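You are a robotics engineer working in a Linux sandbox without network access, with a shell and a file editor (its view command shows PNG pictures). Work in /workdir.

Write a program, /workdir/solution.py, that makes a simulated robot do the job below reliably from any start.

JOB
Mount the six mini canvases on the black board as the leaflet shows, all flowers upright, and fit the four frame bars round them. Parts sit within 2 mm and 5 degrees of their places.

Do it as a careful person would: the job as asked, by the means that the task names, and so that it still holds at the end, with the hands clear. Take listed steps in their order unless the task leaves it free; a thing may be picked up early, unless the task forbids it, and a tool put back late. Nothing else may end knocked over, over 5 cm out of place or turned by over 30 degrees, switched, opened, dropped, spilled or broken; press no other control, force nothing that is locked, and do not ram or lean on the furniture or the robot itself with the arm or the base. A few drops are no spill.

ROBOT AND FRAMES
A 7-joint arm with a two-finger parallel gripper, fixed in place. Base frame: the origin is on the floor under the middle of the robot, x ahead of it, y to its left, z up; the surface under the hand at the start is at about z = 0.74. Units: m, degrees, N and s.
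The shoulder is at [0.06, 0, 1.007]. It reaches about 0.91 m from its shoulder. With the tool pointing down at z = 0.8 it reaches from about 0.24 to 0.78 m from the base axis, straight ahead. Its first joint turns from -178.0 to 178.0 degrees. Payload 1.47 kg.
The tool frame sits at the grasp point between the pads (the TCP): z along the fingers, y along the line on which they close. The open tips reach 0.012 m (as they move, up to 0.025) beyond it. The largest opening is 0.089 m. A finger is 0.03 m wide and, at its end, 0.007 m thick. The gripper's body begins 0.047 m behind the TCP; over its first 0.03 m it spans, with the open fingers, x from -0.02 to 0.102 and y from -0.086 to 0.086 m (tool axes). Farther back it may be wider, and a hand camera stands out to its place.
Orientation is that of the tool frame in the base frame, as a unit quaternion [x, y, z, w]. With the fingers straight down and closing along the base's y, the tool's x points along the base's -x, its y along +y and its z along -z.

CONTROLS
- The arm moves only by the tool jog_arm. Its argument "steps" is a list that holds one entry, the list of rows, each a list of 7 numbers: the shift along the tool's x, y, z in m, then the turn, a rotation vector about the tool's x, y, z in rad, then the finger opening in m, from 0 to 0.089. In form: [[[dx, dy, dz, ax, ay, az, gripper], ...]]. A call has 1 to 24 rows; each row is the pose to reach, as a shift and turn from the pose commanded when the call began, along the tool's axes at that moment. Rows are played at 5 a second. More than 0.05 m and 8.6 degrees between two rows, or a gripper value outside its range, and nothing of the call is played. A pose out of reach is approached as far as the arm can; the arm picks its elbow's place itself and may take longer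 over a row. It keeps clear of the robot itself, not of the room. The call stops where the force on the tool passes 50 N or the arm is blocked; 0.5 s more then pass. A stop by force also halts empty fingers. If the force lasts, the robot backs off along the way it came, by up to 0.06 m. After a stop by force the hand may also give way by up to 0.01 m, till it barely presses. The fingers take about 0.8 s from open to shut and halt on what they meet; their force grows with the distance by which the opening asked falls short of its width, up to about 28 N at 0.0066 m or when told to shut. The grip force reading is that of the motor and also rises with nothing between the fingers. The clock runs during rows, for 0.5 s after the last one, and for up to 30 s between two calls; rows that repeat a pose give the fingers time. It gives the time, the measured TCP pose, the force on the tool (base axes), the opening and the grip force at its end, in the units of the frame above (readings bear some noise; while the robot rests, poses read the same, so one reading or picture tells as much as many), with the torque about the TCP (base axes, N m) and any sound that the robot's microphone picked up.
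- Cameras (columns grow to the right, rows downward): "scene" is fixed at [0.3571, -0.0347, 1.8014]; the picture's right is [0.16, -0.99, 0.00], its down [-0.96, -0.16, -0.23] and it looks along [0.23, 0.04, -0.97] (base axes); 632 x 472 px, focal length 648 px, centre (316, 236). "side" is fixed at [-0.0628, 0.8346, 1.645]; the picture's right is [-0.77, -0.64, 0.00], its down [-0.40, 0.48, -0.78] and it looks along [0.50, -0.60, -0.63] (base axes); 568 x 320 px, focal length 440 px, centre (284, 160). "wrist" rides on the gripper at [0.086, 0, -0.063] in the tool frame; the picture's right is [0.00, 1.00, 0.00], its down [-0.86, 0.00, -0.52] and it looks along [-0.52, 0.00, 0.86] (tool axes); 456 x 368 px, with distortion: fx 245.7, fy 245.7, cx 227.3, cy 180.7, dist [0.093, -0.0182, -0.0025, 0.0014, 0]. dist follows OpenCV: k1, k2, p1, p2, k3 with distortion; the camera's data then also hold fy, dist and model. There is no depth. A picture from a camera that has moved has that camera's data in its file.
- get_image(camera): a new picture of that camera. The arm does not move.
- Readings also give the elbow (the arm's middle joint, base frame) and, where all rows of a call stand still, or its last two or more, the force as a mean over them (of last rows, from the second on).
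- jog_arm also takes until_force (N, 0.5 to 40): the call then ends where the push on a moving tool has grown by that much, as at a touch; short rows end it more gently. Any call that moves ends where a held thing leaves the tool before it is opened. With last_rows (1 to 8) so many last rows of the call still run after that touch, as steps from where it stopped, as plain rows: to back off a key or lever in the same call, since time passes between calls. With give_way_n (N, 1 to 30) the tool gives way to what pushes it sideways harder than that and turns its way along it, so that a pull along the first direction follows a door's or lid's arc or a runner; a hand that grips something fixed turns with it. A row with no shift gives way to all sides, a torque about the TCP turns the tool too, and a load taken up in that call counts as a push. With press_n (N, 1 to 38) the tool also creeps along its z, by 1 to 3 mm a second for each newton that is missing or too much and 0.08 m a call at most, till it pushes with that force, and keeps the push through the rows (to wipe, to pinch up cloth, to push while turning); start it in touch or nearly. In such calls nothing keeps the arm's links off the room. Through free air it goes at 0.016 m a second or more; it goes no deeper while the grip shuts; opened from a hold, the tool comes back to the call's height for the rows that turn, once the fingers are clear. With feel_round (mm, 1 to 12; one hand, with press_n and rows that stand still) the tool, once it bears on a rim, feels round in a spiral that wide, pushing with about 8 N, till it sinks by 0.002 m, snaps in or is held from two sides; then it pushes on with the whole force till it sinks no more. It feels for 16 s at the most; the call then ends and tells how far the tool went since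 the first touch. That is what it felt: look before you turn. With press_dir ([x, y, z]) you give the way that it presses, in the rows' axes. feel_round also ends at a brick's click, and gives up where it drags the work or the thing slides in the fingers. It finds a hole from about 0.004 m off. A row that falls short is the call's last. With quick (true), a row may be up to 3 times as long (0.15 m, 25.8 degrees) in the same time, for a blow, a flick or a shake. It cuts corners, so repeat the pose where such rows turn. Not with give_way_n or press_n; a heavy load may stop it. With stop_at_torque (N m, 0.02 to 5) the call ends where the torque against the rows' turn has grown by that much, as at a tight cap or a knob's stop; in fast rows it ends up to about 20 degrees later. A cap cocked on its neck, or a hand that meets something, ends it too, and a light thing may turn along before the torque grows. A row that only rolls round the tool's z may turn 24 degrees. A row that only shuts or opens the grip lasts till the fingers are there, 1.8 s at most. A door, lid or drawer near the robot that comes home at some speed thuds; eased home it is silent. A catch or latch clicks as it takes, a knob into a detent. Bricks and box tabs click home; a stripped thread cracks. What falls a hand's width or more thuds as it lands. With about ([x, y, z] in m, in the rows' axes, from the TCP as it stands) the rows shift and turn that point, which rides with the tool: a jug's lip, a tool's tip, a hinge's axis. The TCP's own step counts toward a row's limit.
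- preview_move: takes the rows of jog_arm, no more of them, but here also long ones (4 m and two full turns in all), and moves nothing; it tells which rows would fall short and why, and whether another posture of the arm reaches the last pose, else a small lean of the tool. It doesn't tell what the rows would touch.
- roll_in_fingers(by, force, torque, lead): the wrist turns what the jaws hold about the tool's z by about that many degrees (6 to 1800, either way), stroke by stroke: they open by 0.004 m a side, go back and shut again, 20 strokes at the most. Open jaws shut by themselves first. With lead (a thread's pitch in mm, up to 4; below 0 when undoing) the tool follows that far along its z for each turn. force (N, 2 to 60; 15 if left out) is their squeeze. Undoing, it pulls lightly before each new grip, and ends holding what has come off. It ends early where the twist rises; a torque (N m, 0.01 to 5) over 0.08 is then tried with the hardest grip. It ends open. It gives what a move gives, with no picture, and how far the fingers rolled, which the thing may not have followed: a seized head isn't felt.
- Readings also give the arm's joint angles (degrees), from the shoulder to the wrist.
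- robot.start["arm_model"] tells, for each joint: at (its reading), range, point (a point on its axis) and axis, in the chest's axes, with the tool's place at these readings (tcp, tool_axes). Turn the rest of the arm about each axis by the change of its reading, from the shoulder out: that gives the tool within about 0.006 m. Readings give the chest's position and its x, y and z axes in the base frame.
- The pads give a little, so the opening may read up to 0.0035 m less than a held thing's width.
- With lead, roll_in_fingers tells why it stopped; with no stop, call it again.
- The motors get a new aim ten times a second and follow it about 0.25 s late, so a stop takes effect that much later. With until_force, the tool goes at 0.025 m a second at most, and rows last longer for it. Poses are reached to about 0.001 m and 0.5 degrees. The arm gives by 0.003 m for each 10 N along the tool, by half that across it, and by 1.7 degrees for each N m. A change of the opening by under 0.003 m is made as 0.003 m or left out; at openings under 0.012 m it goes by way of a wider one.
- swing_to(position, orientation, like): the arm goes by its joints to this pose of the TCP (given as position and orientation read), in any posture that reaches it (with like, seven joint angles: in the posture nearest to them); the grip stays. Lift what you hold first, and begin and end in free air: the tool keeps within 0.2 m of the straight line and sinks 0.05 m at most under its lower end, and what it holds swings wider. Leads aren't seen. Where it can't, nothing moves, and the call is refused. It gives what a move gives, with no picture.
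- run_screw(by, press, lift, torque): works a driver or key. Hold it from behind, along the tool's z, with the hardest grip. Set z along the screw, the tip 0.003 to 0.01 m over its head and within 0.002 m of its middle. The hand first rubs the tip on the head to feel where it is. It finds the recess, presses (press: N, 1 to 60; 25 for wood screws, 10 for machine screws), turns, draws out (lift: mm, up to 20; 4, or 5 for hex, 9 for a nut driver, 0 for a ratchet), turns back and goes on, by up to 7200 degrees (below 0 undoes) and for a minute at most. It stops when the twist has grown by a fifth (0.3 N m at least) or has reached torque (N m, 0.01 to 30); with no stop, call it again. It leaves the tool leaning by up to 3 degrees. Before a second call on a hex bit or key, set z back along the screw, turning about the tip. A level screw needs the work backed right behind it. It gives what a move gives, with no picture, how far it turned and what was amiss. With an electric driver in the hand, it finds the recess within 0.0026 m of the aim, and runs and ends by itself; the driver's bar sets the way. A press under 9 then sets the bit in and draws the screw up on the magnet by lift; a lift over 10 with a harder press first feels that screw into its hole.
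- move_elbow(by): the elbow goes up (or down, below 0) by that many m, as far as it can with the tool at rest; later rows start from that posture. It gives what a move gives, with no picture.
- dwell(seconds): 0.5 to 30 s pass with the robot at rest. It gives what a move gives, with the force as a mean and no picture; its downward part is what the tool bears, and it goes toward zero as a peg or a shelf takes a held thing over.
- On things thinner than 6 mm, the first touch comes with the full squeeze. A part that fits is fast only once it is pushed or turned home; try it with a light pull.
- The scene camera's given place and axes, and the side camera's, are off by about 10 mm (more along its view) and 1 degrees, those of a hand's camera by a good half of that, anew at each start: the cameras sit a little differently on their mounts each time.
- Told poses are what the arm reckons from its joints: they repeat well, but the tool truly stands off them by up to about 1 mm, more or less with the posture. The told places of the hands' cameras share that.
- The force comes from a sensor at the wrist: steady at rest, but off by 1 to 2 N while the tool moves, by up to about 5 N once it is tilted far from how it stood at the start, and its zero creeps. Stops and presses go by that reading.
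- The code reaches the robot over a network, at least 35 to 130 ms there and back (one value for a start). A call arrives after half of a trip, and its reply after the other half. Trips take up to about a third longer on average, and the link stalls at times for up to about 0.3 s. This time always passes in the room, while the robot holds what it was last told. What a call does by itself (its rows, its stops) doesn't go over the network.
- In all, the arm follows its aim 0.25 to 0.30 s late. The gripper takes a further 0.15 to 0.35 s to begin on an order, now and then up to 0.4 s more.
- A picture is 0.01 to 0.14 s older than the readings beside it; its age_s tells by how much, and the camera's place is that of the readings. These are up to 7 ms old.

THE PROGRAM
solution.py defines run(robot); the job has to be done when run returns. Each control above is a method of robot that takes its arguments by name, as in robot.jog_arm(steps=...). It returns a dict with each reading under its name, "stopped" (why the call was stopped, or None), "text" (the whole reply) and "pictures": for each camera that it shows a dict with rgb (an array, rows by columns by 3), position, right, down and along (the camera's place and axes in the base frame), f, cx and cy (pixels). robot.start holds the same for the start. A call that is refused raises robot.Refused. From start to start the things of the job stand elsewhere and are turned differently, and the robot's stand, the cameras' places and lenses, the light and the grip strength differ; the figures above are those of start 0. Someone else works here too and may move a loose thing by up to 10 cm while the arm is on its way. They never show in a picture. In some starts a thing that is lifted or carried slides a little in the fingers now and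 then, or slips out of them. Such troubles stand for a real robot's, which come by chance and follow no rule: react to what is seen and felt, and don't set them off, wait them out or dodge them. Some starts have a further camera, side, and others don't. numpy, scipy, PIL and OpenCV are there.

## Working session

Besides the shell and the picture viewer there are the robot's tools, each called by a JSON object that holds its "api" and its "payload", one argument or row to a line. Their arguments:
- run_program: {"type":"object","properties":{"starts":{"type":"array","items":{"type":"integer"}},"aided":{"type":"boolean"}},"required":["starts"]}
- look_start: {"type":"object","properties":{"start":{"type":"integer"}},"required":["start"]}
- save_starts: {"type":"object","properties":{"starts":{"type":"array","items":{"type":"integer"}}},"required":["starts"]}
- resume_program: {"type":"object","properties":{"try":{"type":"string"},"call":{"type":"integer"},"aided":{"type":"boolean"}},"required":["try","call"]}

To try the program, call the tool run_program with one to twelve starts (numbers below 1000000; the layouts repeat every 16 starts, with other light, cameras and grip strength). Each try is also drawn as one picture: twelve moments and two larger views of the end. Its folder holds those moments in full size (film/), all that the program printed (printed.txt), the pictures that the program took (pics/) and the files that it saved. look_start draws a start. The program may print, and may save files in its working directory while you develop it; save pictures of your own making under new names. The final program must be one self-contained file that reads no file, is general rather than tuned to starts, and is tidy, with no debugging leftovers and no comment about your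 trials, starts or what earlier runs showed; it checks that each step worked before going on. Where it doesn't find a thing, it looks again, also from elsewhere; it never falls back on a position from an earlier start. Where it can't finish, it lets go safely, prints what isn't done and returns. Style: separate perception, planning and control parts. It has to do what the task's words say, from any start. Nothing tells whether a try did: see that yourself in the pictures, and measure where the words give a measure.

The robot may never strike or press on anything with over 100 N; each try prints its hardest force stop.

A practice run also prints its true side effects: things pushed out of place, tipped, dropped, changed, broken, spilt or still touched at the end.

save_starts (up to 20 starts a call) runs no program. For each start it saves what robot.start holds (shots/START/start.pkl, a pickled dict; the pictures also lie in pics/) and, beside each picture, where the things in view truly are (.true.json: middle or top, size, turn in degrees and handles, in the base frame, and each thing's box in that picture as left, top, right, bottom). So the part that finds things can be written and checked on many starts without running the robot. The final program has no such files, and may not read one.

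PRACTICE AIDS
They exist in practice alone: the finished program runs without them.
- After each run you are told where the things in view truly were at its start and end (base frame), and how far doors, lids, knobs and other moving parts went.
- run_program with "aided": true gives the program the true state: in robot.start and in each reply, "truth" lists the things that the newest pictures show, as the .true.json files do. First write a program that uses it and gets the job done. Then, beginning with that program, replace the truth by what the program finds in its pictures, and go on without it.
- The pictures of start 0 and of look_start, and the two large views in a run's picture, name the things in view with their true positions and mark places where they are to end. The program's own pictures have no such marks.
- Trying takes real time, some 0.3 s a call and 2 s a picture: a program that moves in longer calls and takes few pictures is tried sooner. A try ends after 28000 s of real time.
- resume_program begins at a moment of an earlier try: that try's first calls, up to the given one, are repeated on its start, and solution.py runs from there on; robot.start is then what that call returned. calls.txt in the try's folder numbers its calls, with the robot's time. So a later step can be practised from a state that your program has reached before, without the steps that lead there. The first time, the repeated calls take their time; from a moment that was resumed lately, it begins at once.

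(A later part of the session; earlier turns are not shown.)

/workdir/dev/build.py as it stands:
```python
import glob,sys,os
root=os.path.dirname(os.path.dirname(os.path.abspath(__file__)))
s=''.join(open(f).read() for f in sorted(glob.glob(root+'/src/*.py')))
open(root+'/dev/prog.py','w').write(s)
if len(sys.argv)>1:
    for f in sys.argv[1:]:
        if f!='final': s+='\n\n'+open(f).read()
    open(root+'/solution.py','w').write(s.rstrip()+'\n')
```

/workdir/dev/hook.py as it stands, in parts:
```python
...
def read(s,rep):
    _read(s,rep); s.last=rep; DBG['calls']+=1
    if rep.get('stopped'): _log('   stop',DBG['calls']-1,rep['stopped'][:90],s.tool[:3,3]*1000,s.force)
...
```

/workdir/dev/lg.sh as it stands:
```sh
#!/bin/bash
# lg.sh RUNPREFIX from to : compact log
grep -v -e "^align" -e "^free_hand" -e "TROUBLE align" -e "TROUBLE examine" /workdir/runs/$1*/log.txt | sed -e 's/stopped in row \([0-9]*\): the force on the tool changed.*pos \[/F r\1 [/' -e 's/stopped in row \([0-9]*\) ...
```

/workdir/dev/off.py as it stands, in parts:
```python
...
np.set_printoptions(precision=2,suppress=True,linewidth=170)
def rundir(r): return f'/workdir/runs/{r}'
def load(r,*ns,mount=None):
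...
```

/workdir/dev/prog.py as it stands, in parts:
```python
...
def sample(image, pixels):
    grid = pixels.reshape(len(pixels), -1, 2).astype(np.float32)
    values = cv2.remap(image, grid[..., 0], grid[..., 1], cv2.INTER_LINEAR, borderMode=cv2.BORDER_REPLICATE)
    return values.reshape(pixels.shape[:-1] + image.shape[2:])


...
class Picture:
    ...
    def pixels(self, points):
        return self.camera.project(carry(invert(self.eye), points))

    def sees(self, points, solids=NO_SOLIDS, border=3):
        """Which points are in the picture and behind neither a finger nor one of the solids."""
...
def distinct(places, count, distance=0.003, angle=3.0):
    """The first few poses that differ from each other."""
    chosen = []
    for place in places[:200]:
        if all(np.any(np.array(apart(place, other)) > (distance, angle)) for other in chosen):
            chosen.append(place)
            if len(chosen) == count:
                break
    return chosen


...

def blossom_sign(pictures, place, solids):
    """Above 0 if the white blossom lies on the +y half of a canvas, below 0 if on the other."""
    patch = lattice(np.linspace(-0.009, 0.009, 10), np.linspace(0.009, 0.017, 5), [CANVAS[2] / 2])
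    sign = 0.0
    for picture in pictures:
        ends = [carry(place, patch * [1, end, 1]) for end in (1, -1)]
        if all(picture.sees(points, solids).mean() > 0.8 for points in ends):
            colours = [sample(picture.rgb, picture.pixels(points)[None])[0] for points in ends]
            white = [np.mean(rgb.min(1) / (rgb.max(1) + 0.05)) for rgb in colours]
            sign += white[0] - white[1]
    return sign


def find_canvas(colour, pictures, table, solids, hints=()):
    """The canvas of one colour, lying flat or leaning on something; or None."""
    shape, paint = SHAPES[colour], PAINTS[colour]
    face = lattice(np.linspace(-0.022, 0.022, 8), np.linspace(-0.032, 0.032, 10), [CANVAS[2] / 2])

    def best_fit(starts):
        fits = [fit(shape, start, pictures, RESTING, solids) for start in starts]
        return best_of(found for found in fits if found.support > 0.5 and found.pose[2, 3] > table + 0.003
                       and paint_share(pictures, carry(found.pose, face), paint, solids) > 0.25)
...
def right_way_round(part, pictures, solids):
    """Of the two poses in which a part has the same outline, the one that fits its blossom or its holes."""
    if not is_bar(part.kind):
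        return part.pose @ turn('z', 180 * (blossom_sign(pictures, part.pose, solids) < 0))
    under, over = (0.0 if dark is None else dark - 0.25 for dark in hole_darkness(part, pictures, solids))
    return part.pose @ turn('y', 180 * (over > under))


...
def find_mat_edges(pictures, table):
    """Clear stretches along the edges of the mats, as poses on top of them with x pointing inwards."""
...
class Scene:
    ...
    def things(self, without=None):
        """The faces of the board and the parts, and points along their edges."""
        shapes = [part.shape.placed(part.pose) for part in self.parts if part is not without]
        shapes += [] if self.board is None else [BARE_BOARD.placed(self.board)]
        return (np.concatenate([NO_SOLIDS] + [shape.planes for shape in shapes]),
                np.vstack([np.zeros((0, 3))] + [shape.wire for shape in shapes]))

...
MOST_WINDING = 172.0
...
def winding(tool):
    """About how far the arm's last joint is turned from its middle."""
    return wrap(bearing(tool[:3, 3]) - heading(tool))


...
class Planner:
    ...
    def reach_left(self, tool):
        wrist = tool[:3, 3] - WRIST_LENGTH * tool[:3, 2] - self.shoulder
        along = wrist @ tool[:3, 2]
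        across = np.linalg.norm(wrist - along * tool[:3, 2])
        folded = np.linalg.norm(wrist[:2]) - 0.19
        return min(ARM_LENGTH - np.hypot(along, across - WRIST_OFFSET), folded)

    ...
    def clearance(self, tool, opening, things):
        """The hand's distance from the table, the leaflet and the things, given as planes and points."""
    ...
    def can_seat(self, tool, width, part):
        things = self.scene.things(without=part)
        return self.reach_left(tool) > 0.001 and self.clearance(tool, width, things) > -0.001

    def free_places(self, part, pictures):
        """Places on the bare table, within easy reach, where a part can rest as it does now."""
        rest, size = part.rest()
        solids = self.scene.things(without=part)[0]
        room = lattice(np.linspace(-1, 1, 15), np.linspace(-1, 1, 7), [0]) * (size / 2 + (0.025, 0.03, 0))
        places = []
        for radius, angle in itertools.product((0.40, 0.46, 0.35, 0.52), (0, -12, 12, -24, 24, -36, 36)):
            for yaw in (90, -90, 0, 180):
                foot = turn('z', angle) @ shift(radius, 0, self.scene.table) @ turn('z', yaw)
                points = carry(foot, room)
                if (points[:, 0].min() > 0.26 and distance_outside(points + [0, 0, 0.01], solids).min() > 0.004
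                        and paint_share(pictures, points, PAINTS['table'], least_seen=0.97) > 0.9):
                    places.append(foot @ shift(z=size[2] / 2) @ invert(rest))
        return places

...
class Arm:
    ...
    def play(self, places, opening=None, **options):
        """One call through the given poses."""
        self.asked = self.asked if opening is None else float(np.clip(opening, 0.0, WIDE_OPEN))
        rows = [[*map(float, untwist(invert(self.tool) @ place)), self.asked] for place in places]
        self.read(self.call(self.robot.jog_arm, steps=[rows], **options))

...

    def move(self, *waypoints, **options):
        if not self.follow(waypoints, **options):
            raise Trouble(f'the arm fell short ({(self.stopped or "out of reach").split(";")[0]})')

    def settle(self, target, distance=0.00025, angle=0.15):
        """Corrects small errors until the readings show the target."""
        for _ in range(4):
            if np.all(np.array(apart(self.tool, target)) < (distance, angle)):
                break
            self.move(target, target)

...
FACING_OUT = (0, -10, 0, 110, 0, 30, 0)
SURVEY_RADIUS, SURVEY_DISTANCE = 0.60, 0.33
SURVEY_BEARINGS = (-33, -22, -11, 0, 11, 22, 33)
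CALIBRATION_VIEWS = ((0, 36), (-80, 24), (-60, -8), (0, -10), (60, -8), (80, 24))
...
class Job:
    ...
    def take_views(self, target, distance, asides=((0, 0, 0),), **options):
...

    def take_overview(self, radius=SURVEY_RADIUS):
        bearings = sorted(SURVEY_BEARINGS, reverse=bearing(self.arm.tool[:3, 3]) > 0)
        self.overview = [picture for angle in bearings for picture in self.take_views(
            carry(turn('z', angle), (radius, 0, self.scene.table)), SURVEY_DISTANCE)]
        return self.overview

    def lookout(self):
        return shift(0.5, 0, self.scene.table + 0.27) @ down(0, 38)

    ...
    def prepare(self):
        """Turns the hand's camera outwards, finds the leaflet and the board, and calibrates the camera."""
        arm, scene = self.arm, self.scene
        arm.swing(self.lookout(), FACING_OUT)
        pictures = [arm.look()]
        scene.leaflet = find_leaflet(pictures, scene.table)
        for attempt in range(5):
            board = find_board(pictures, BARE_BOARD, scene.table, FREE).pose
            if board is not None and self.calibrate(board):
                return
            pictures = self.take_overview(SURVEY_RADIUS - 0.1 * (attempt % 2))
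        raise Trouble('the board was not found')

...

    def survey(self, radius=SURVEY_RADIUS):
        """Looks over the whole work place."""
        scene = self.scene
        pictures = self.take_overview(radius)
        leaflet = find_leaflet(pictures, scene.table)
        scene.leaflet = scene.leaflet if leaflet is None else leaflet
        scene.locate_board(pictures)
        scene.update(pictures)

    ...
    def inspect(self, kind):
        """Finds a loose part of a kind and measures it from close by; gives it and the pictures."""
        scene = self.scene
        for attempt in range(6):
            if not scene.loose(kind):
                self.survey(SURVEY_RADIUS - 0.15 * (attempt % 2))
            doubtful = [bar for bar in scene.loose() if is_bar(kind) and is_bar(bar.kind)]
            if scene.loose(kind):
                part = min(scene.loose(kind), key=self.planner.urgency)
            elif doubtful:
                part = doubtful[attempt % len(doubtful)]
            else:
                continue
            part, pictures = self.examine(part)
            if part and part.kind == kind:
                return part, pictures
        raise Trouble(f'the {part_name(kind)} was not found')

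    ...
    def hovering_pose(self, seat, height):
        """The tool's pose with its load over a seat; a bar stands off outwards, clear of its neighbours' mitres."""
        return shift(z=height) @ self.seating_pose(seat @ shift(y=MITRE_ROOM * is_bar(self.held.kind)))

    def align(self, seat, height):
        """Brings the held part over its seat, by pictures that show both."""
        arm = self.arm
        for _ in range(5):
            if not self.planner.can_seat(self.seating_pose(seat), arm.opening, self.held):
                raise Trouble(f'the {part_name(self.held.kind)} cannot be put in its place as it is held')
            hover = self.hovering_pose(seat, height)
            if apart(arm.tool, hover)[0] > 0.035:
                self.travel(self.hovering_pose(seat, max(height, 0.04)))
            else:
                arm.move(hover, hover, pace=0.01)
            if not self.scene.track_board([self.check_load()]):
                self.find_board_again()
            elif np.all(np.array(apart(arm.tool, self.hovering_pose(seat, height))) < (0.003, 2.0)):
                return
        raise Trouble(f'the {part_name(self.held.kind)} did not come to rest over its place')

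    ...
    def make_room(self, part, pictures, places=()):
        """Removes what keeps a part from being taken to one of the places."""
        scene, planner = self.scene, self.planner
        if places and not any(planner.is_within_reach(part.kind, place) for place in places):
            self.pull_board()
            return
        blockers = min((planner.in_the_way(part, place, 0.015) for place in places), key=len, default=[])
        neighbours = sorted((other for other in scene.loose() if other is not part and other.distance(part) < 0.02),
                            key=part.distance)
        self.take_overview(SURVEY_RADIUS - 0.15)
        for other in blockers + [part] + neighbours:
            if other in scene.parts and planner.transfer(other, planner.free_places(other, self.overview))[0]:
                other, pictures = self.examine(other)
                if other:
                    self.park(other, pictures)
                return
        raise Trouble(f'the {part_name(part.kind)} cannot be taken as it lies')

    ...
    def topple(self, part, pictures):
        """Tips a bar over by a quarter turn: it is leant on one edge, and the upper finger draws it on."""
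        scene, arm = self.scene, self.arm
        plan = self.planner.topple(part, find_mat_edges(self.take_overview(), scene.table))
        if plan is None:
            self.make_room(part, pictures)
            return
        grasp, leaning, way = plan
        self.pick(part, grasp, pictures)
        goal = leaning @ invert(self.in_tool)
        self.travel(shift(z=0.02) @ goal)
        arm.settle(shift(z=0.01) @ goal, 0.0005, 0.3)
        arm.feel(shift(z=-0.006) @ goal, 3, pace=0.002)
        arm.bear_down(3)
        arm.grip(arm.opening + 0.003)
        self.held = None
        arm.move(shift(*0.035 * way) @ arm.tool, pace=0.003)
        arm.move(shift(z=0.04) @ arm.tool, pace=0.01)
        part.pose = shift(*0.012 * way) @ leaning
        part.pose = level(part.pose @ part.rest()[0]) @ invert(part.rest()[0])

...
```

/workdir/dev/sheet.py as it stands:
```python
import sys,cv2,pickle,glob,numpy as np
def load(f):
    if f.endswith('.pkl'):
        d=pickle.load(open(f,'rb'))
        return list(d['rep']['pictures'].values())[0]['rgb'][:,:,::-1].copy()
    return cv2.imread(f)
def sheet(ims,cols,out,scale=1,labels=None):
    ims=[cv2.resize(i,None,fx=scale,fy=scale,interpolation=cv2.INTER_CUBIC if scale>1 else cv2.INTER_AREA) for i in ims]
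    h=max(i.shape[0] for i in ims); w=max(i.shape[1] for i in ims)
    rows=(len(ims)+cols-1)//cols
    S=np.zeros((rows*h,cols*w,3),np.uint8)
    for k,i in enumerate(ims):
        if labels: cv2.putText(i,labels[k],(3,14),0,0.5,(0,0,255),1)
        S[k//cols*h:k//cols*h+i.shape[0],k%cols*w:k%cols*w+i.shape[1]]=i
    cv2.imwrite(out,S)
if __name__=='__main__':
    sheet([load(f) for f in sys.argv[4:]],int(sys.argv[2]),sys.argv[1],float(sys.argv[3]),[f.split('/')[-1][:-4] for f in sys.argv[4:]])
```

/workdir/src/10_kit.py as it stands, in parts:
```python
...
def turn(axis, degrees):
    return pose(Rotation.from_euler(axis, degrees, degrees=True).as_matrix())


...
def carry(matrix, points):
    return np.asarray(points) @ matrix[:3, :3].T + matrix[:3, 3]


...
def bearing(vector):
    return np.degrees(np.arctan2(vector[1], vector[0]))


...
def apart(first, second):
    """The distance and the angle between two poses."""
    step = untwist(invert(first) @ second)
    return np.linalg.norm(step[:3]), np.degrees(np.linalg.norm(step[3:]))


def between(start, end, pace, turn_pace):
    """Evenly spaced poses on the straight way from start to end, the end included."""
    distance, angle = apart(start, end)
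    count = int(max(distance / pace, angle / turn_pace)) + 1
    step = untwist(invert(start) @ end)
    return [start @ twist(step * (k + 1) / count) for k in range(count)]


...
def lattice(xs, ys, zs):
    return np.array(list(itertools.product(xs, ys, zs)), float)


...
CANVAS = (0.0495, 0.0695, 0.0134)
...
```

```bash
cd /workdir; cat > dev/ed.py <<'E'
def sub(p,*pairs):
    p='/workdir/'+p; s=open(p).read()
    for a,b in pairs:
        assert s.count(a)==1,(p,a,s.count(a))
        s=s.replace(a,b)
    open(p,'w').write(s)
def cut(p,a,b):
    s=open('/workdir/'+p).read(); i=s.index(a); return s[i:s.index(b,i)] if b else s[i:]
K,P,D,S,L,C,J=['src/'+x+'.py' for x in '10_kit 20_perception 30_detection 35_scene 40_planning 50_control 60_job'.split()]
E
cd dev; python3 - <<'E'
from ed import *
sub(D,(cut(D,"def blossom_sign","def find_canvas"),'''def blossom_sign(pictures, place, solids):
    """Above 0 if the blossom lies on the +y half of a canvas, below 0 if on the other.

    The white crest is compared with the paint beyond and beside it, so that glare cancels out.
    """
    def patch(x, y, width):
        return lattice(x + np.linspace(-0.5, 0.5, 8) * width, y + np.linspace(-0.002, 0.002, 4), [CANVAS[2] / 2])

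    patches = np.array([patch(0, 0.016, 0.014), patch(0, 0.026, 0.014), patch(-0.0195, 0.015, 0.003),
                        patch(0.0195, 0.015, 0.003)])
    points = carry(place, np.concatenate([patches, patches * [1, -1, 1]]))
    sign = 0.0
    for picture in pictures:
        if picture.sees(points.reshape(-1, 3), solids).mean() > 0.85:
            white = np.median(sample(picture.rgb, picture.pixels(points)).min(2), 1).reshape(2, 4)
            contrast = white[:, 0] - white[:, 1:].mean(1)
            sign += contrast[0] - contrast[1]
    return sign


'''),("blossom_sign(pictures, part.pose, solids) < 0))","blossom_sign(pictures, part.pose, solids) < -0.12))"))
sub(C,(cut(C,"        places = []\n        for start","    def move("),'''        waypoints = list(waypoints)
        while waypoints:
            places = [place for start, end in zip([self.tool] + waypoints, waypoints)
                      for place in between(start, end, pace, 7.5)]
            count = 1
            while count < min(len(places), self.MOST_ROWS) and apart(self.tool, places[count])[1] < 150:
                count += 1
            self.play(places[:count], opening, **options)
            if self.stopped or not is_near(self.tool, places[count - 1], 0.006, 4):
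                return False
            waypoints = places[count:]
        return True

'''),("if np.all(np.array(apart(self.tool, target)) < (distance, angle)):","if is_near(self.tool, target, distance, angle):"))
sub(K,("def between(start","""def is_near(first, second, distance, angle):
    return np.all(np.array(apart(first, second)) < (distance, angle))


def between(start"""))
sub(P,("if all(np.any(np.array(apart(place, other)) > (distance, angle)) for other in chosen):","if not any(is_near(place, other, distance, angle) for other in chosen):"))
sub(L,("""        things = self.scene.things(without=part)
        return self.reach_left(tool) > 0.001 and self.clearance(tool, width, things) > -0.001
""","""        return (self.reach_left(tool) > 0.001 and abs(winding(tool)) < MOST_WINDING + 3
                and self.clearance(tool, width, self.scene.things(without=part)) > -0.001)
"""))
sub(J,("SURVEY_RADIUS, SURVEY_DISTANCE = 0.60, 0.33\n","SURVEY_RADII = USUAL, NEAR, FAR = 0.69, 0.48, 0.82\nSURVEY_DISTANCE = 0.33\n"),
(cut(J,"    def take_overview","    def lookout"),'''    def take_overview(self, radius):
        bearings = sorted(SURVEY_BEARINGS, reverse=bearing(self.arm.tool[:3, 3]) > 0)
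        pictures = [picture for angle in bearings for picture in self.take_views(
            carry(turn('z', angle), (radius, 0, self.scene.table)), SURVEY_DISTANCE)]
        self.overview = (self.overview + pictures)[-2 * len(bearings):]
        return pictures

'''),
("self.take_overview(SURVEY_RADIUS - 0.1 * (attempt % 2))","self.take_overview(SURVEY_RADII[attempt % 2])"),
("def survey(self, radius=SURVEY_RADIUS):","def survey(self, radius=USUAL):"),
("self.survey(SURVEY_RADIUS - 0.15 * (attempt % 2))","self.survey(SURVEY_RADII[attempt % 3])"),
("self.take_overview(SURVEY_RADIUS - 0.15)","self.take_overview(NEAR)"),
("find_mat_edges(self.take_overview(), scene.table)","find_mat_edges(self.take_overview(USUAL - 0.07), scene.table)"),
("if apart(arm.tool, hover)[0] > 0.035:","if not is_near(arm.tool, hover, 0.035, 25):"),
("elif np.all(np.array(apart(arm.tool, self.hovering_pose(seat, height))) < (0.003, 2.0)):","elif is_near(arm.tool, self.hovering_pose(seat, height), 0.003, 2.0):"))
E
python3 build.py hook.py; python3 -c "import prog"
```

```text
(no output)
```

{"api": "run_program", "payload": {
  "starts": [0,1,8,9,11,12,13,15],
  "aided": true
}}

```text
start 0: the program ran to its end; ended at 586 s after 399 calls; force stops 0; side effects: none; picture: runs/014_start0/film.png
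truly, at the start (base frame, m): backing board middle [0.604, 0.009, 0.753], turned -176.0 degrees; blue mini canvas middle [0.66, 0.301, 0.753], turned -88.0 degrees; teal mini canvas middle [0.516, 0.218, 0.753], turned -87.0 degrees; green mini canvas middle [0.657, 0.381, 0.753], turned -90.0 degrees; yellow mini canvas middle [0.551, 0.297, 0.753], turned -112.0 degrees; orange mini canvas middle [0.557, 0.378, 0.753], turned 90.0 degrees; pink mini canvas middle [0.699, 0.209, 0.753], turned -156.0 degrees; long frame bar middle [0.575, -0.179, 0.761], turned -176.0 degrees; short frame bar middle [0.606, -0.21, 0.761], turned -177.0 degrees; long frame bar middle [0.608, -0.26, 0.761], turned 3.0 degrees; short frame bar middle [0.593, -0.343, 0.76], turned -161.0 degrees; frame bar board middle [0.607, -0.235, 0.743], turned -87.0 degrees
truly, at the end (base frame, m): backing board middle [0.604, 0.009, 0.753], turned -176.0 degrees; blue mini canvas middle [0.673, -0.029, 0.765], turned -176.0 degrees; teal mini canvas middle [0.608, -0.034, 0.765], turned -176.0 degrees; green mini canvas middle [0.542, -0.039, 0.765], turned -176.0 degrees; yellow mini canvas middle [0.536, 0.048, 0.765], turned -176.0 degrees; orange mini canvas middle [0.602, 0.052, 0.765], turned -176.0 degrees; pink mini canvas middle [0.668, 0.056, 0.765], turned -176.0 degrees; long frame bar middle [0.611, -0.089, 0.769], turned -176.0 degrees; short frame bar middle [0.494, 0.002, 0.769], turned 94.0 degrees; long frame bar middle [0.598, 0.107, 0.769], turned 4.0 degrees; short frame bar middle [0.715, 0.016, 0.769], turned -86.0 degrees; frame bar board middle [0.607, -0.235, 0.743], turned -87.0 degrees; float frame leaflet middle [0.882, 0.054, 0.873], turned -91.0 degrees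; mini canvas board middle [0.61, 0.299, 0.743], turned -88.0 degrees
Trying again: the arm fell short (stopped in row 1: the held thing left the tool).
Done: the six canvases and the four frame bars sit in their places.
pics 88 cpu 78

start 1: the program ran to its end; ended at 610 s after 422 calls; force stops 0; side effects: none; picture: runs/014_start1/film.png
truly, at the start (base frame, m): backing board middle [0.578, -0.009, 0.753], turned -170.0 degrees; blue mini canvas middle [0.669, 0.285, 0.753], turned -93.0 degrees; teal mini canvas middle [0.557, 0.183, 0.753], turned 63.0 degrees; green mini canvas middle [0.673, 0.365, 0.753], turned -95.0 degrees; yellow mini canvas middle [0.462, 0.299, 0.747], turned -103.0 degrees; orange mini canvas middle [0.573, 0.37, 0.753], turned 85.0 degrees; pink mini canvas middle [0.692, 0.199, 0.753], turned 116.0 degrees; long frame bar middle [0.541, -0.189, 0.761], turned 177.0 degrees; short frame bar middle [0.61, -0.233, 0.761], turned 179.0 degrees; long frame bar middle [0.609, -0.283, 0.761], turned -1.0 degrees; short frame bar middle [0.58, -0.327, 0.761], turned -179.0 degrees; mini canvas board middle [0.62, 0.288, 0.743], turned -93.0 degrees
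truly, at the end (base frame, m): backing board middle [0.578, -0.009, 0.753], turned -171.0 degrees; blue mini canvas middle [0.65, -0.04, 0.765], turned -171.0 degrees; teal mini canvas middle [0.585, -0.052, 0.765], turned -171.0 degrees; green mini canvas middle [0.52, -0.062, 0.765], turned -171.0 degrees; yellow mini canvas middle [0.506, 0.023, 0.765], turned -171.0 degrees; orange mini canvas middle [0.572, 0.033, 0.765], turned -171.0 degrees; pink mini canvas middle [0.637, 0.044, 0.765], turned -171.0 degrees; long frame bar middle [0.594, -0.106, 0.769], turned -171.0 degrees; short frame bar middle [0.469, -0.027, 0.769], turned 100.0 degrees; long frame bar middle [0.563, 0.088, 0.769], turned 10.0 degrees; short frame bar middle [0.688, 0.009, 0.769], turned -81.0 degrees; frame bar board middle [0.609, -0.258, 0.743], turned -91.0 degrees; float frame leaflet middle [0.877, 0.003, 0.873], turned -86.0 degrees; mini canvas board middle [0.62, 0.288, 0.743], turned -93.0 degrees
Trying again: the arm fell short (stopped in row 19: the held thing left the tool).
Trying again: the orange canvas is no longer where it was.
Trying again: the arm fell short (stopped in row 3: the held thing left the tool).
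Done: the six canvases and the four frame bars sit in their places.
pics 97 cpu 72

start 8: the program ran to its end; ended at 733 s after 485 calls; force stops 0; side effects: none; picture: runs/014_start8/film.png
truly, at the start (base frame, m): backing board middle [0.59, -0.035, 0.753], turned -96.0 degrees; blue mini canvas middle [0.705, 0.24, 0.753], turned -90.0 degrees; teal mini canvas middle [0.626, 0.178, 0.753], turned -170.0 degrees; green mini canvas middle [0.705, 0.32, 0.753], turned -92.0 degrees; yellow mini canvas middle [0.511, 0.24, 0.747], turned 173.0 degrees; orange mini canvas middle [0.602, 0.293, 0.753], turned 65.0 degrees; pink mini canvas middle [0.739, 0.164, 0.753], turned 113.0 degrees; long frame bar middle [0.667, -0.215, 0.761], turned -13.0 degrees; short frame bar middle [0.665, -0.275, 0.761], turned -180.0 degrees; long frame bar middle [0.665, -0.325, 0.761], turned 0.0 degrees; short frame bar middle [0.665, -0.375, 0.761], turned 0.0 degrees; yellow towel middle [0.635, 0.486, 0.762], its own corners [[0.579, 0.53, 0.741], [0.541, 0.446, 0.768], [0.567, 0.419, 0.741], [0.775, 0.424, 0.743]], 28% lying open; mini canvas board middle [0.655, 0.24, 0.743], turned -90.0 degrees
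truly, at the end (base frame, m): backing board middle [0.59, -0.035, 0.753], turned -96.0 degrees; blue mini canvas middle [0.64, 0.026, 0.765], turned -96.0 degrees; teal mini canvas middle [0.633, -0.04, 0.765], turned -96.0 degrees; green mini canvas middle [0.626, -0.105, 0.765], turned -96.0 degrees; yellow mini canvas middle [0.541, -0.097, 0.765], turned -96.0 degrees; orange mini canvas middle [0.547, -0.031, 0.765], turned -96.0 degrees; pink mini canvas middle [0.554, 0.035, 0.765], turned -96.0 degrees; long frame bar middle [0.492, -0.026, 0.769], turned 84.0 degrees; short frame bar middle [0.58, -0.146, 0.769], turned 174.0 degrees; long frame bar middle [0.688, -0.045, 0.769], turned -96.0 degrees; short frame bar middle [0.602, 0.075, 0.769], turned -6.0 degrees; frame bar board middle [0.665, -0.3, 0.743], turned -90.0 degrees; float frame leaflet middle [0.943, -0.04, 0.873], turned -92.0 degrees; mini canvas board middle [0.655, 0.24, 0.743], turned -90.0 degrees
Done: the six canvases and the four frame bars sit in their places.
pics 137 cpu 160

start 9: the program ran to its end; ended at 894 s after 539 calls; force stops 0; side effects: none; picture: runs/014_start9/film.png
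truly, at the start (base frame, m): backing board middle [0.54, 0.071, 0.753], turned -13.0 degrees; blue mini canvas middle [0.655, 0.34, 0.753], turned -90.0 degrees; teal mini canvas middle [0.555, 0.26, 0.753], turned 92.0 degrees; green mini canvas middle [0.655, 0.42, 0.753], turned -92.0 degrees; yellow mini canvas middle [0.555, 0.34, 0.753], turned -90.0 degrees; orange mini canvas middle [0.475, 0.419, 0.75], turned 82.0 degrees; pink mini canvas middle [0.655, 0.26, 0.753], turned 92.0 degrees; long frame bar middle [0.508, -0.074, 0.751], turned 174.0 degrees; short frame bar middle [0.615, -0.175, 0.761], turned -180.0 degrees; long frame bar middle [0.615, -0.225, 0.761], turned 0.0 degrees; short frame bar middle [0.615, -0.275, 0.761], turned 0.0 degrees; frame bar board middle [0.615, -0.2, 0.743], turned -90.0 degrees; red painting t-shirt middle [0.556, -0.478, 0.775], its own corners (two of the hem, then the upper outer ends) [[0.497, -0.503, 0.741], [0.547, -0.456, 0.741], [0.662, -0.489, 0.741], [0.581, -0.518, 0.741]], the middle of its top edge [0.572, -0.5, 0.817], 17% lying open
truly, at the end (base frame, m): backing board middle [0.54, 0.072, 0.753], turned -13.0 degrees; blue mini canvas middle [0.485, 0.128, 0.765], turned -13.0 degrees; teal mini canvas middle [0.549, 0.114, 0.765], turned -13.0 degrees; green mini canvas middle [0.614, 0.099, 0.765], turned -13.0 degrees; yellow mini canvas middle [0.595, 0.015, 0.765], turned -13.0 degrees; orange mini canvas middle [0.53, 0.03, 0.765], turned -13.0 degrees; pink mini canvas middle [0.466, 0.045, 0.765], turned -13.0 degrees; long frame bar middle [0.521, 0.333, 0.754], turned -22.0 degrees; short frame bar middle [0.615, -0.175, 0.761], turned -180.0 degrees; long frame bar middle [0.562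, 0.168, 0.769], turned -13.0 degrees; short frame bar middle [0.615, -0.275, 0.761], turned 0.0 degrees; mini canvas board middle [0.605, 0.34, 0.743], turned -90.0 degrees; yellow towel middle [0.585, 0.586, 0.762], its own corners [[0.529, 0.631, 0.741], [0.491, 0.546, 0.768], [0.517, 0.519, 0.741], [0.724, 0.524, 0.743]], 28% lying open
Trying again: the arm fell short (out of reach).
Trying again: the arm fell short (out of reach).
Trying again: the arm fell short (out of reach).
Trying again: the arm fell short (out of reach).
Trying again: the arm fell short (out of reach).
Trying again: the arm fell short (out of reach).
Trying again: the arm fell short (out of reach).
Stopped: the attempts are used up. Not done: long frame bar, short frame bar, short frame bar.
pics 127 cpu 162

start 11: the program ran to its end; ended at 105 s after 57 calls; force stops 0; side effects: none; picture: runs/014_start11/film.png
truly, at the start (base frame, m): backing board middle [0.615, -0.04, 0.753], turned -90.0 degrees; blue mini canvas middle [0.641, 0.241, 0.753], turned -17.0 degrees; teal mini canvas middle [0.594, 0.136, 0.753], turned -14.0 degrees; green mini canvas middle [0.655, 0.32, 0.753], turned -92.0 degrees; yellow mini canvas middle [0.555, 0.24, 0.753], turned -90.0 degrees; orange mini canvas middle [0.565, 0.319, 0.753], turned 178.0 degrees; pink mini canvas middle [0.715, 0.145, 0.752], turned 154.0 degrees; long frame bar middle [0.523, -0.203, 0.761], turned 171.0 degrees; short frame bar middle [0.613, -0.272, 0.761], turned -178.0 degrees; long frame bar middle [0.615, -0.322, 0.761], turned 2.0 degrees; short frame bar middle [0.694, -0.367, 0.761], turned 172.0 degrees; frame bar board middle [0.614, -0.297, 0.743], turned -88.0 degrees
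truly, at the end (base frame, m): backing board middle [0.615, -0.04, 0.753], turned -90.0 degrees; blue mini canvas middle [0.641, 0.241, 0.753], turned -17.0 degrees; teal mini canvas middle [0.594, 0.136, 0.753], turned -14.0 degrees; green mini canvas middle [0.655, 0.32, 0.753], turned -92.0 degrees; yellow mini canvas middle [0.555, 0.24, 0.753], turned -90.0 degrees; orange mini canvas middle [0.565, 0.319, 0.753], turned 178.0 degrees; pink mini canvas middle [0.715, 0.145, 0.752], turned 154.0 degrees; long frame bar middle [0.523, -0.203, 0.761], turned 171.0 degrees; short frame bar middle [0.613, -0.272, 0.761], turned -178.0 degrees; long frame bar middle [0.615, -0.322, 0.761], turned 2.0 degrees; short frame bar middle [0.694, -0.367, 0.761], turned 172.0 degrees; mini canvas board middle [0.605, 0.24, 0.743], turned -90.0 degrees; frame bar board middle [0.614, -0.297, 0.743], turned -88.0 degrees; float frame leaflet middle [0.881, -0.069, 0.873], turned -90.0 degrees
Trying again: the blue canvas is out of reach.
Trying again: the blue canvas is out of reach.
Trying again: the blue canvas is out of reach.
Trying again: the blue canvas is out of reach.
Trying again: the blue canvas is out of reach.
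Trying again: the blue canvas is out of reach.
Trying again: the blue canvas is out of reach.
Trying again: the blue canvas is out of reach.
Trying again: the blue canvas is out of reach.
Trying again: the blue canvas is out of reach.
Trying again: the blue canvas is out of reach.
Trying again: the blue canvas is out of reach.
Stopped: the attempts are used up. Not done: blue canvas, teal canvas, green canvas, pink canvas, orange canvas, yellow canvas, long frame bar, long frame bar, short frame bar, short frame bar.
pics 14 cpu 50

start 12: the program ran to its end; ended at 606 s after 396 calls; force stops 0; side effects: none; picture: runs/014_start12/film.png
truly, at the start (base frame, m): backing board middle [0.642, -0.051, 0.753], turned -96.0 degrees; blue mini canvas middle [0.664, 0.243, 0.753], turned -91.0 degrees; teal mini canvas middle [0.531, 0.165, 0.753], turned 168.0 degrees; green mini canvas middle [0.665, 0.323, 0.753], turned -93.0 degrees; yellow mini canvas middle [0.516, 0.247, 0.753], turned 84.0 degrees; orange mini canvas middle [0.538, 0.327, 0.753], turned 100.0 degrees; pink mini canvas middle [0.659, 0.132, 0.753], turned -180.0 degrees; long frame bar middle [0.5, -0.218, 0.761], turned -1.0 degrees; short frame bar middle [0.568, -0.257, 0.761], turned 179.0 degrees; long frame bar middle [0.606, -0.328, 0.761], turned 2.0 degrees; short frame bar middle [0.608, -0.378, 0.761], turned 2.0 degrees
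truly, at the end (base frame, m): backing board middle [0.642, -0.05, 0.753], turned -96.0 degrees; blue mini canvas middle [0.692, 0.011, 0.765], turned -96.0 degrees; teal mini canvas middle [0.685, -0.055, 0.765], turned -96.0 degrees; green mini canvas middle [0.678, -0.12, 0.765], turned -96.0 degrees; yellow mini canvas middle [0.592, -0.111, 0.765], turned -96.0 degrees; orange mini canvas middle [0.599, -0.046, 0.765], turned -96.0 degrees; pink mini canvas middle [0.606, 0.02, 0.765], turned -96.0 degrees; long frame bar middle [0.544, -0.041, 0.769], turned 84.0 degrees; short frame bar middle [0.631, -0.161, 0.769], turned 174.0 degrees; long frame bar middle [0.739, -0.06, 0.769], turned -96.0 degrees; short frame bar middle [0.653, 0.06, 0.769], turned -6.0 degrees; frame bar board middle [0.605, -0.303, 0.743], turned -88.0 degrees; float frame leaflet middle [0.882, -0.07, 0.873], turned -90.0 degrees; mini canvas board middle [0.614, 0.243, 0.743], turned -91.0 degrees
Trying again: the green canvas is no longer where it was.
Done: the six canvases and the four frame bars sit in their places.
pics 92 cpu 83

start 13: the program ran to its end; ended at 587 s after 394 calls; force stops 0; side effects: none; picture: runs/014_start13/film.png
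truly, at the start (base frame, m): backing board middle [0.624, 0.013, 0.753], turned -86.0 degrees; blue mini canvas middle [0.655, 0.29, 0.753], turned -90.0 degrees; teal mini canvas middle [0.626, 0.213, 0.753], turned -92.0 degrees; green mini canvas middle [0.655, 0.37, 0.753], turned -92.0 degrees; yellow mini canvas middle [0.556, 0.312, 0.753], turned -9.0 degrees; orange mini canvas middle [0.464, 0.371, 0.747], turned -16.0 degrees; pink mini canvas middle [0.712, 0.204, 0.752], turned -172.0 degrees; long frame bar middle [0.615, -0.162, 0.761], turned 177.0 degrees; short frame bar middle [0.612, -0.212, 0.761], turned 177.0 degrees; long frame bar middle [0.61, -0.262, 0.761], turned -3.0 degrees; short frame bar middle [0.615, -0.359, 0.755], turned 178.0 degrees; red painting t-shirt middle [0.556, -0.528, 0.775], its own corners (two of the hem, then the upper outer ends) [[0.497, -0.553, 0.741], [0.547, -0.506, 0.741], [0.662, -0.539, 0.741], [0.581, -0.568, 0.741]], the middle of its top edge [0.572, -0.55, 0.817], 17% lying open; frame bar board middle [0.611, -0.237, 0.743], turned -93.0 degrees
truly, at the end (base frame, m): backing board middle [0.624, 0.014, 0.753], turned -86.0 degrees; blue mini canvas middle [0.662, 0.083, 0.765], turned -86.0 degrees; teal mini canvas middle [0.666, 0.017, 0.765], turned -86.0 degrees; green mini canvas middle [0.671, -0.049, 0.765], turned -86.0 degrees; yellow mini canvas middle [0.585, -0.055, 0.765], turned -86.0 degrees; orange mini canvas middle [0.581, 0.011, 0.765], turned -86.0 degrees; pink mini canvas middle [0.576, 0.077, 0.765], turned -86.0 degrees; long frame bar middle [0.526, 0.006, 0.769], turned 94.0 degrees; short frame bar middle [0.632, -0.097, 0.769], turned -175.0 degrees; long frame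 bar middle [0.722, 0.021, 0.769], turned -86.0 degrees; short frame bar middle [0.615, 0.125, 0.769], turned 4.0 degrees; frame bar board middle [0.611, -0.237, 0.743], turned -93.0 degrees; float frame leaflet middle [0.886, -0.043, 0.873], turned -89.0 degrees; mini canvas board middle [0.605, 0.29, 0.743], turned -90.0 degrees
Done: the six canvases and the four frame bars sit in their places.
pics 97 cpu 92

start 15: the program ran to its end; ended at 1148 s after 695 calls; force stops 0; side effects: none; picture: runs/014_start15/film.png
truly, at the start (base frame, m): backing board middle [0.575, 0.002, 0.753], turned 15.0 degrees; blue mini canvas middle [0.655, 0.29, 0.753], turned -90.0 degrees; teal mini canvas middle [0.555, 0.21, 0.753], turned 92.0 degrees; green mini canvas middle [0.655, 0.37, 0.753], turned -92.0 degrees; yellow mini canvas middle [0.555, 0.29, 0.753], turned -90.0 degrees; orange mini canvas middle [0.468, 0.378, 0.75], turned -27.0 degrees; pink mini canvas middle [0.655, 0.21, 0.753], turned 92.0 degrees; long frame bar middle [0.615, -0.175, 0.761], turned -180.0 degrees; short frame bar middle [0.615, -0.225, 0.761], turned -180.0 degrees; long frame bar middle [0.615, -0.275, 0.761], turned 0.0 degrees; short frame bar middle [0.622, -0.355, 0.76], turned -166.0 degrees; frame bar board middle [0.615, -0.25, 0.743], turned -90.0 degrees
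truly, at the end (base frame, m): backing board middle [0.575, 0.002, 0.753], turned 15.0 degrees; blue mini canvas middle [0.65, -0.022, 0.765], turned -165.0 degrees; teal mini canvas middle [0.587, -0.039, 0.765], turned -165.0 degrees; green mini canvas middle [0.523, -0.057, 0.765], turned -165.0 degrees; yellow mini canvas middle [0.501, 0.026, 0.765], turned -165.0 degrees; orange mini canvas middle [0.564, 0.044, 0.765], turned -165.0 degrees; pink mini canvas middle [0.627, 0.061, 0.765], turned -165.0 degrees; long frame bar middle [0.601, -0.092, 0.769], turned -165.0 degrees; short frame bar middle [0.468, -0.026, 0.769], turned 105.0 degrees; long frame bar middle [0.55, 0.098, 0.769], turned 15.0 degrees; short frame bar middle [0.683, 0.031, 0.769], turned -75.0 degrees; frame bar board middle [0.615, -0.25, 0.743], turned -90.0 degrees; float frame leaflet middle [0.88, 0.007, 0.873], turned -94.0 degrees; mini canvas board middle [0.605, 0.29, 0.743], turned -90.0 degrees
Trying again: the arm fell short (stopped in row 4: the held thing left the tool).
Trying again: the arm fell short (stopped in row 10: the held thing left the tool).
Trying again: the arm fell short (stopped in row 5: the held thing left the tool).
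Trying again: the arm fell short (stopped in row 18: the held thing left the tool).
Trying again: the arm fell short (stopped in row 11: the held thing left the tool).
Done: the six canvases and the four frame bars sit in their places.
pics 163 cpu 189
```

```bash
cd /workdir; dev/lg.sh 014_start11 0 14 | head -20;  echo; dev/lg.sh 014_start9 56 100 | grep -v -e held -e 'board sup' | grep -v '^ [a-z]*(' | head -50; grep -h leaflet runs/01[34]_*/log.txt | grep -o 'leaflet.*' | uniq | tr '\n' ' ' | cut -c1-2000
```

```text
swing from [-100. -43. 60. 114. 36. 91. 132.]
calibrate call 2 pic 2
 -> True (615.0 -39.6 754.0 y-90.0 t0.0) [-0. 0.4 1. 0. 0. ] [ 84.82 -2.1 -60.63] leaflet (787.9 -77.9 740.0 y-89.0 t0.0)
survey call 15 pic 8
 board sup 0.91 [-0.37 0.26 0.35] [0.11 0.05 0.05]
 -> (615.2 -39.3 754.3 y-89.9 t0.1) leaflet (502.0 251.1 740.0 y-94.0 t0.0) 
 blue(640.8 241.7 753.2 y-16.5 t0.1) s0.94 [-0.2 0.7 0.2 0.5 0.1] 
 teal(593.8 136.5 752.8 y-13.8 t0.4) s0.90 [-0.2 0.5 -0.2 0.2 0.4] 
 green(654.8 320.6 752.6 y-91.7 t1.2) s0.98 [-0.2 0.6 -0.4 0.3 1.2] 
 pink(714.7 145.6 751.8 y153.9 t6.1) s0.95 [-0.3 0.6 -0.2 -0.1 -0.9] 
 orange(564.7 319.4 753.2 y178.4 t0.9) s0.92 [-0.3 0.4 0.2 0.4 0.9] 
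 yellow(554.5 240.6 753.4 y-89.8 t0.5) s0.87 [-0.5 0.6 0.4 0.2 0.5] 
 long(615.1 -321.5 761.0 y1.8 t0.5) s0.97 [ 0.1 0.5 0. -0.2 0.5] 
 short(613.4 -271.4 760.6 y-178.3 t0.1) s0.99 [ 0.4 0.6 -0.4 -0.3 0.1] 
 long(523.4 -202.3 761.0 y171.4 t0.3) s0.92 [ 0.4 0.7 -0. 0.4 0.3] 
 short(694.3 -367.0 760.7 y172.2 t0.3) s0.96 [ 0.3 0. -0.3 0.2 0.3]
swing from [-54. -46. 51. 148. 65. 38. -46.]

inspect call 255 pic 59 long
examine call 255 pic 59 long
 -> long(615.7 -224.8 760.5 y-0.1 t0.3) s1.00 [ 0.7 0.2 -0.5 -0.1 0.3]
pick call 259 pic 61 long
 -> long(615.4 -224.8 760.6 y-0.0 t0.3) s1.00 [ 0.4 0.2 -0.4 -0. 0.3] open 31.6 w 15.9 pitch 0 cost 0.0 j [-40. 44. 26. 85. -22. 56. -8.]
insert call 273 pic 62
 at release [ 0.54 -0.11 -0.76] F [-1.3 -0.1 3.2]
 confirm long True [ 0.2 -0. -0.2] [ 0. -0.1 0. ] [ 0.4 -1. 0.7 0.1 0.2]
inspect call 290 pic 66 long
examine call 290 pic 66 long
 -> long(507.5 -74.4 751.0 y173.9 t102.2) s0.99 [-0.5 -0.4 0. -0.1 0.2]
topple call 294 pic 68 long
pick call 308 pic 75 long
 -> long(507.5 -74.5 751.2 y174.0 t102.1) s0.99 [-0.5 -0.5 0.2 -0. 0.1] open 46.0 w 30.0 pitch 12 cost 7.0 j [-24. 6. 18. 143. -26. 35. 23.]
 stop 329 F r6 [474.1 442.4 777.9] [ 0.4 -0.3 0.4]
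inspect call 333 pic 76 long
examine call 333 pic 76 long
 -> long(540.1 436.1 753.6 y-28.2 t89.8) s0.90 [ 0.1 0.1 -0.4 179.8 -0.2]
topple call 341 pic 80 long
pick call 355 pic 87 long
 -> long(540.2 436.1 753.7 y-28.2 t89.7) s0.90 [ 0.2 0.1 -0.3 179.8 -0.3] open 46.0 w 30.0 pitch 0 cost 7.0 j [ 20. 55. 28. 68. -26. 63. -102.]
 stop 374 F r9 [466.2 397.5 775.4] [ 0.8 -0.3 1. ]
swing from [-24. -32. 26. 152. 33. 21. -24.]
inspect call 380 pic 88 long
examine call 380 pic 88 long
 -> long(531.8 393.7 754.1 y150.7 t90.2) s0.92 [ -0.2 -0.3 0.1 179.7 0.2]
topple call 384 pic 90 long
pick call 398 pic 97 long
 -> long(531.8 393.6 754.2 y150.7 t90.1) s0.92 [ -0.2 -0.4 0.2 179.7 0.1] open 46.0 w 30.0 pitch 0 cost 3.0 j [ 5. 50. 52. 93. -45. 60. -79.]
 stop 412 F r8 [473.4 363.6 775.4] [0.3 0. 1.1]
swing from [-131. 42. 132. 149. -61. 34. 43.]
inspect call 419 pic 98 long
examine call 419 pic 98 long
 -> long(526.1 335.3 760.8 y-23.4 t179.7) s0.96 [ 0.1 0.3 -0.2 -0.4 -0.3]
topple call 423 pic 100 long
leaflet (831.0 -39.8 740.0 y-94.0 t0.0) leaflet (831.0 -39.8 740.0 y-94.0 t0.0)  leaflet (851.3 13.0 740.0 y-91.0 t0.0) leaflet (851.3 13.0 740.0 y-91.0 t0.0)  leaflet (775.5 1.4 740.0 y-94.0 t0.0) leaflet (772.1 -58.2 740.0 y-93.0 t0.0)  leaflet (795.0 -45.2 740.0 y-88.0 t0.0) leaflet (795.0 -45.2 740.0 y-88.0 t0.0)  leaflet (785.7 43.7 740.0 y-89.0 t0.0) leaflet (774.2 35.6 740.3 y-88.0 t0.0)  leaflet (791.4 37.0 740.0 y-86.0 t0.0) leaflet (791.4 37.0 740.0 y-86.0 t0.0)  leaflet (819.7 -9.8 740.0 y-91.0 t0.0) leaflet (819.7 -9.8 740.0 y-91.0 t0.0)  leaflet (799.2 34.0 740.0 y-89.0 t0.0) leaflet (799.2 34.0 740.0 y-89.0 t0.0)  leaflet (792.0 63.6 740.0 y-91.0 t0.0) leaflet (786.4 55.7 740.4 y-91.0 t0.0)  leaflet (795.4 -5.3 740.0 y-86.0 t0.0) leaflet (782.0 -4.8 739.8 y-86.0 t0.0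)  leaflet (787.9 -77.9 740.0 y-89.0 t0.0) leaflet (502.0 251.1 740.0 y-94.0 t0.0)  leaflet (792.5 -69.1 740.0 y-91.0 t0.0) leaflet (786.1 -69.8 739.7 y-90.0 t0.0)  leaflet (810.5 -42.2 740.0 y-89.0 t0.0) leaflet (790.8 -44.7 739.7 y-89.0 t0.0)  leaflet (796.5 19.2 740.0 y-94.0 t0.0) leaflet (786.1 12.0 740.0 y-94.0 t0.0)  leaflet (843.3 -35.9 740.0 y-91.0 t0.0) leaflet (843.3 -35.9 740.0 y-91.0 t0.0)  leaflet (779.0 36.6 740.0 y-86.0 t0.0) leaflet (779.0 36.6 740.0 y-86.0 t0.0)  
```

```bash
cd /workdir; dev/lg.sh 014_start8 | grep -e ^inspect -e ^survey -e ^park -e ^topple -e TROUBLE -e False -e ^examine | awk '{printf "%s:%s:%s ",$1,$5,$6}'; echo; echo; dev/lg.sh 014_start15 | grep -e ^inspect -e ^survey -e ^park -e ^topple -e TROUBLE -e False -e ^examine | awk '{printf "%s:%s:%s ",$1,$5,$6}'
```

```text
survey:8: inspect:15:blue examine:15:blue inspect:21:teal examine:21:teal inspect:27:green examine:27:green inspect:35:pink examine:35:pink inspect:42:orange examine:42:orange inspect:48:yellow examine:48:yellow inspect:60:long examine:60:long inspect:66:long examine:66:long inspect:72:short examine:72:short inspect:78:short examine:78:short confirm:0.4:-0.5 inspect:88:long examine:88:long confirm:0.3:-0.7 inspect:94:long examine:94:long confirm:0.5:-0.2 inspect:100:long examine:100:long confirm:0.5:-0.1 inspect:106:long examine:106:long confirm:0.3:-0.5 inspect:112:long examine:112:long confirm:0.6:-0. inspect:118:long examine:118:long confirm:0.3:-0.5 inspect:124:long examine:124:long confirm:0.3:-0.4 inspect:130:long examine:130:long 

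survey:8: inspect:15:blue examine:15:blue inspect:22:teal examine:22:teal inspect:29:green examine:29:green inspect:35:pink examine:35:pink TROUBLE:fell:short inspect:40:pink examine:40:pink inspect:42:orange examine:42:orange inspect:50:yellow examine:50:yellow inspect:63:long examine:63:long inspect:69:long examine:69:long TROUBLE:fell:short inspect:72:long examine:72:long examine:74:long inspect:81:short examine:81:short inspect:87:short examine:87:short TROUBLE:fell:short inspect:90:short examine:90:short topple:92:short inspect:100:short examine:100:short topple:102:short inspect:110:short examine:110:short topple:112:short inspect:120:short examine:120:short topple:122:short inspect:130:short examine:130:short topple:132:short TROUBLE:fell:short inspect:140:short examine:140:short examine:142:short topple:144:short TROUBLE:fell:short inspect:152:short examine:152:short examine:154:short 
```

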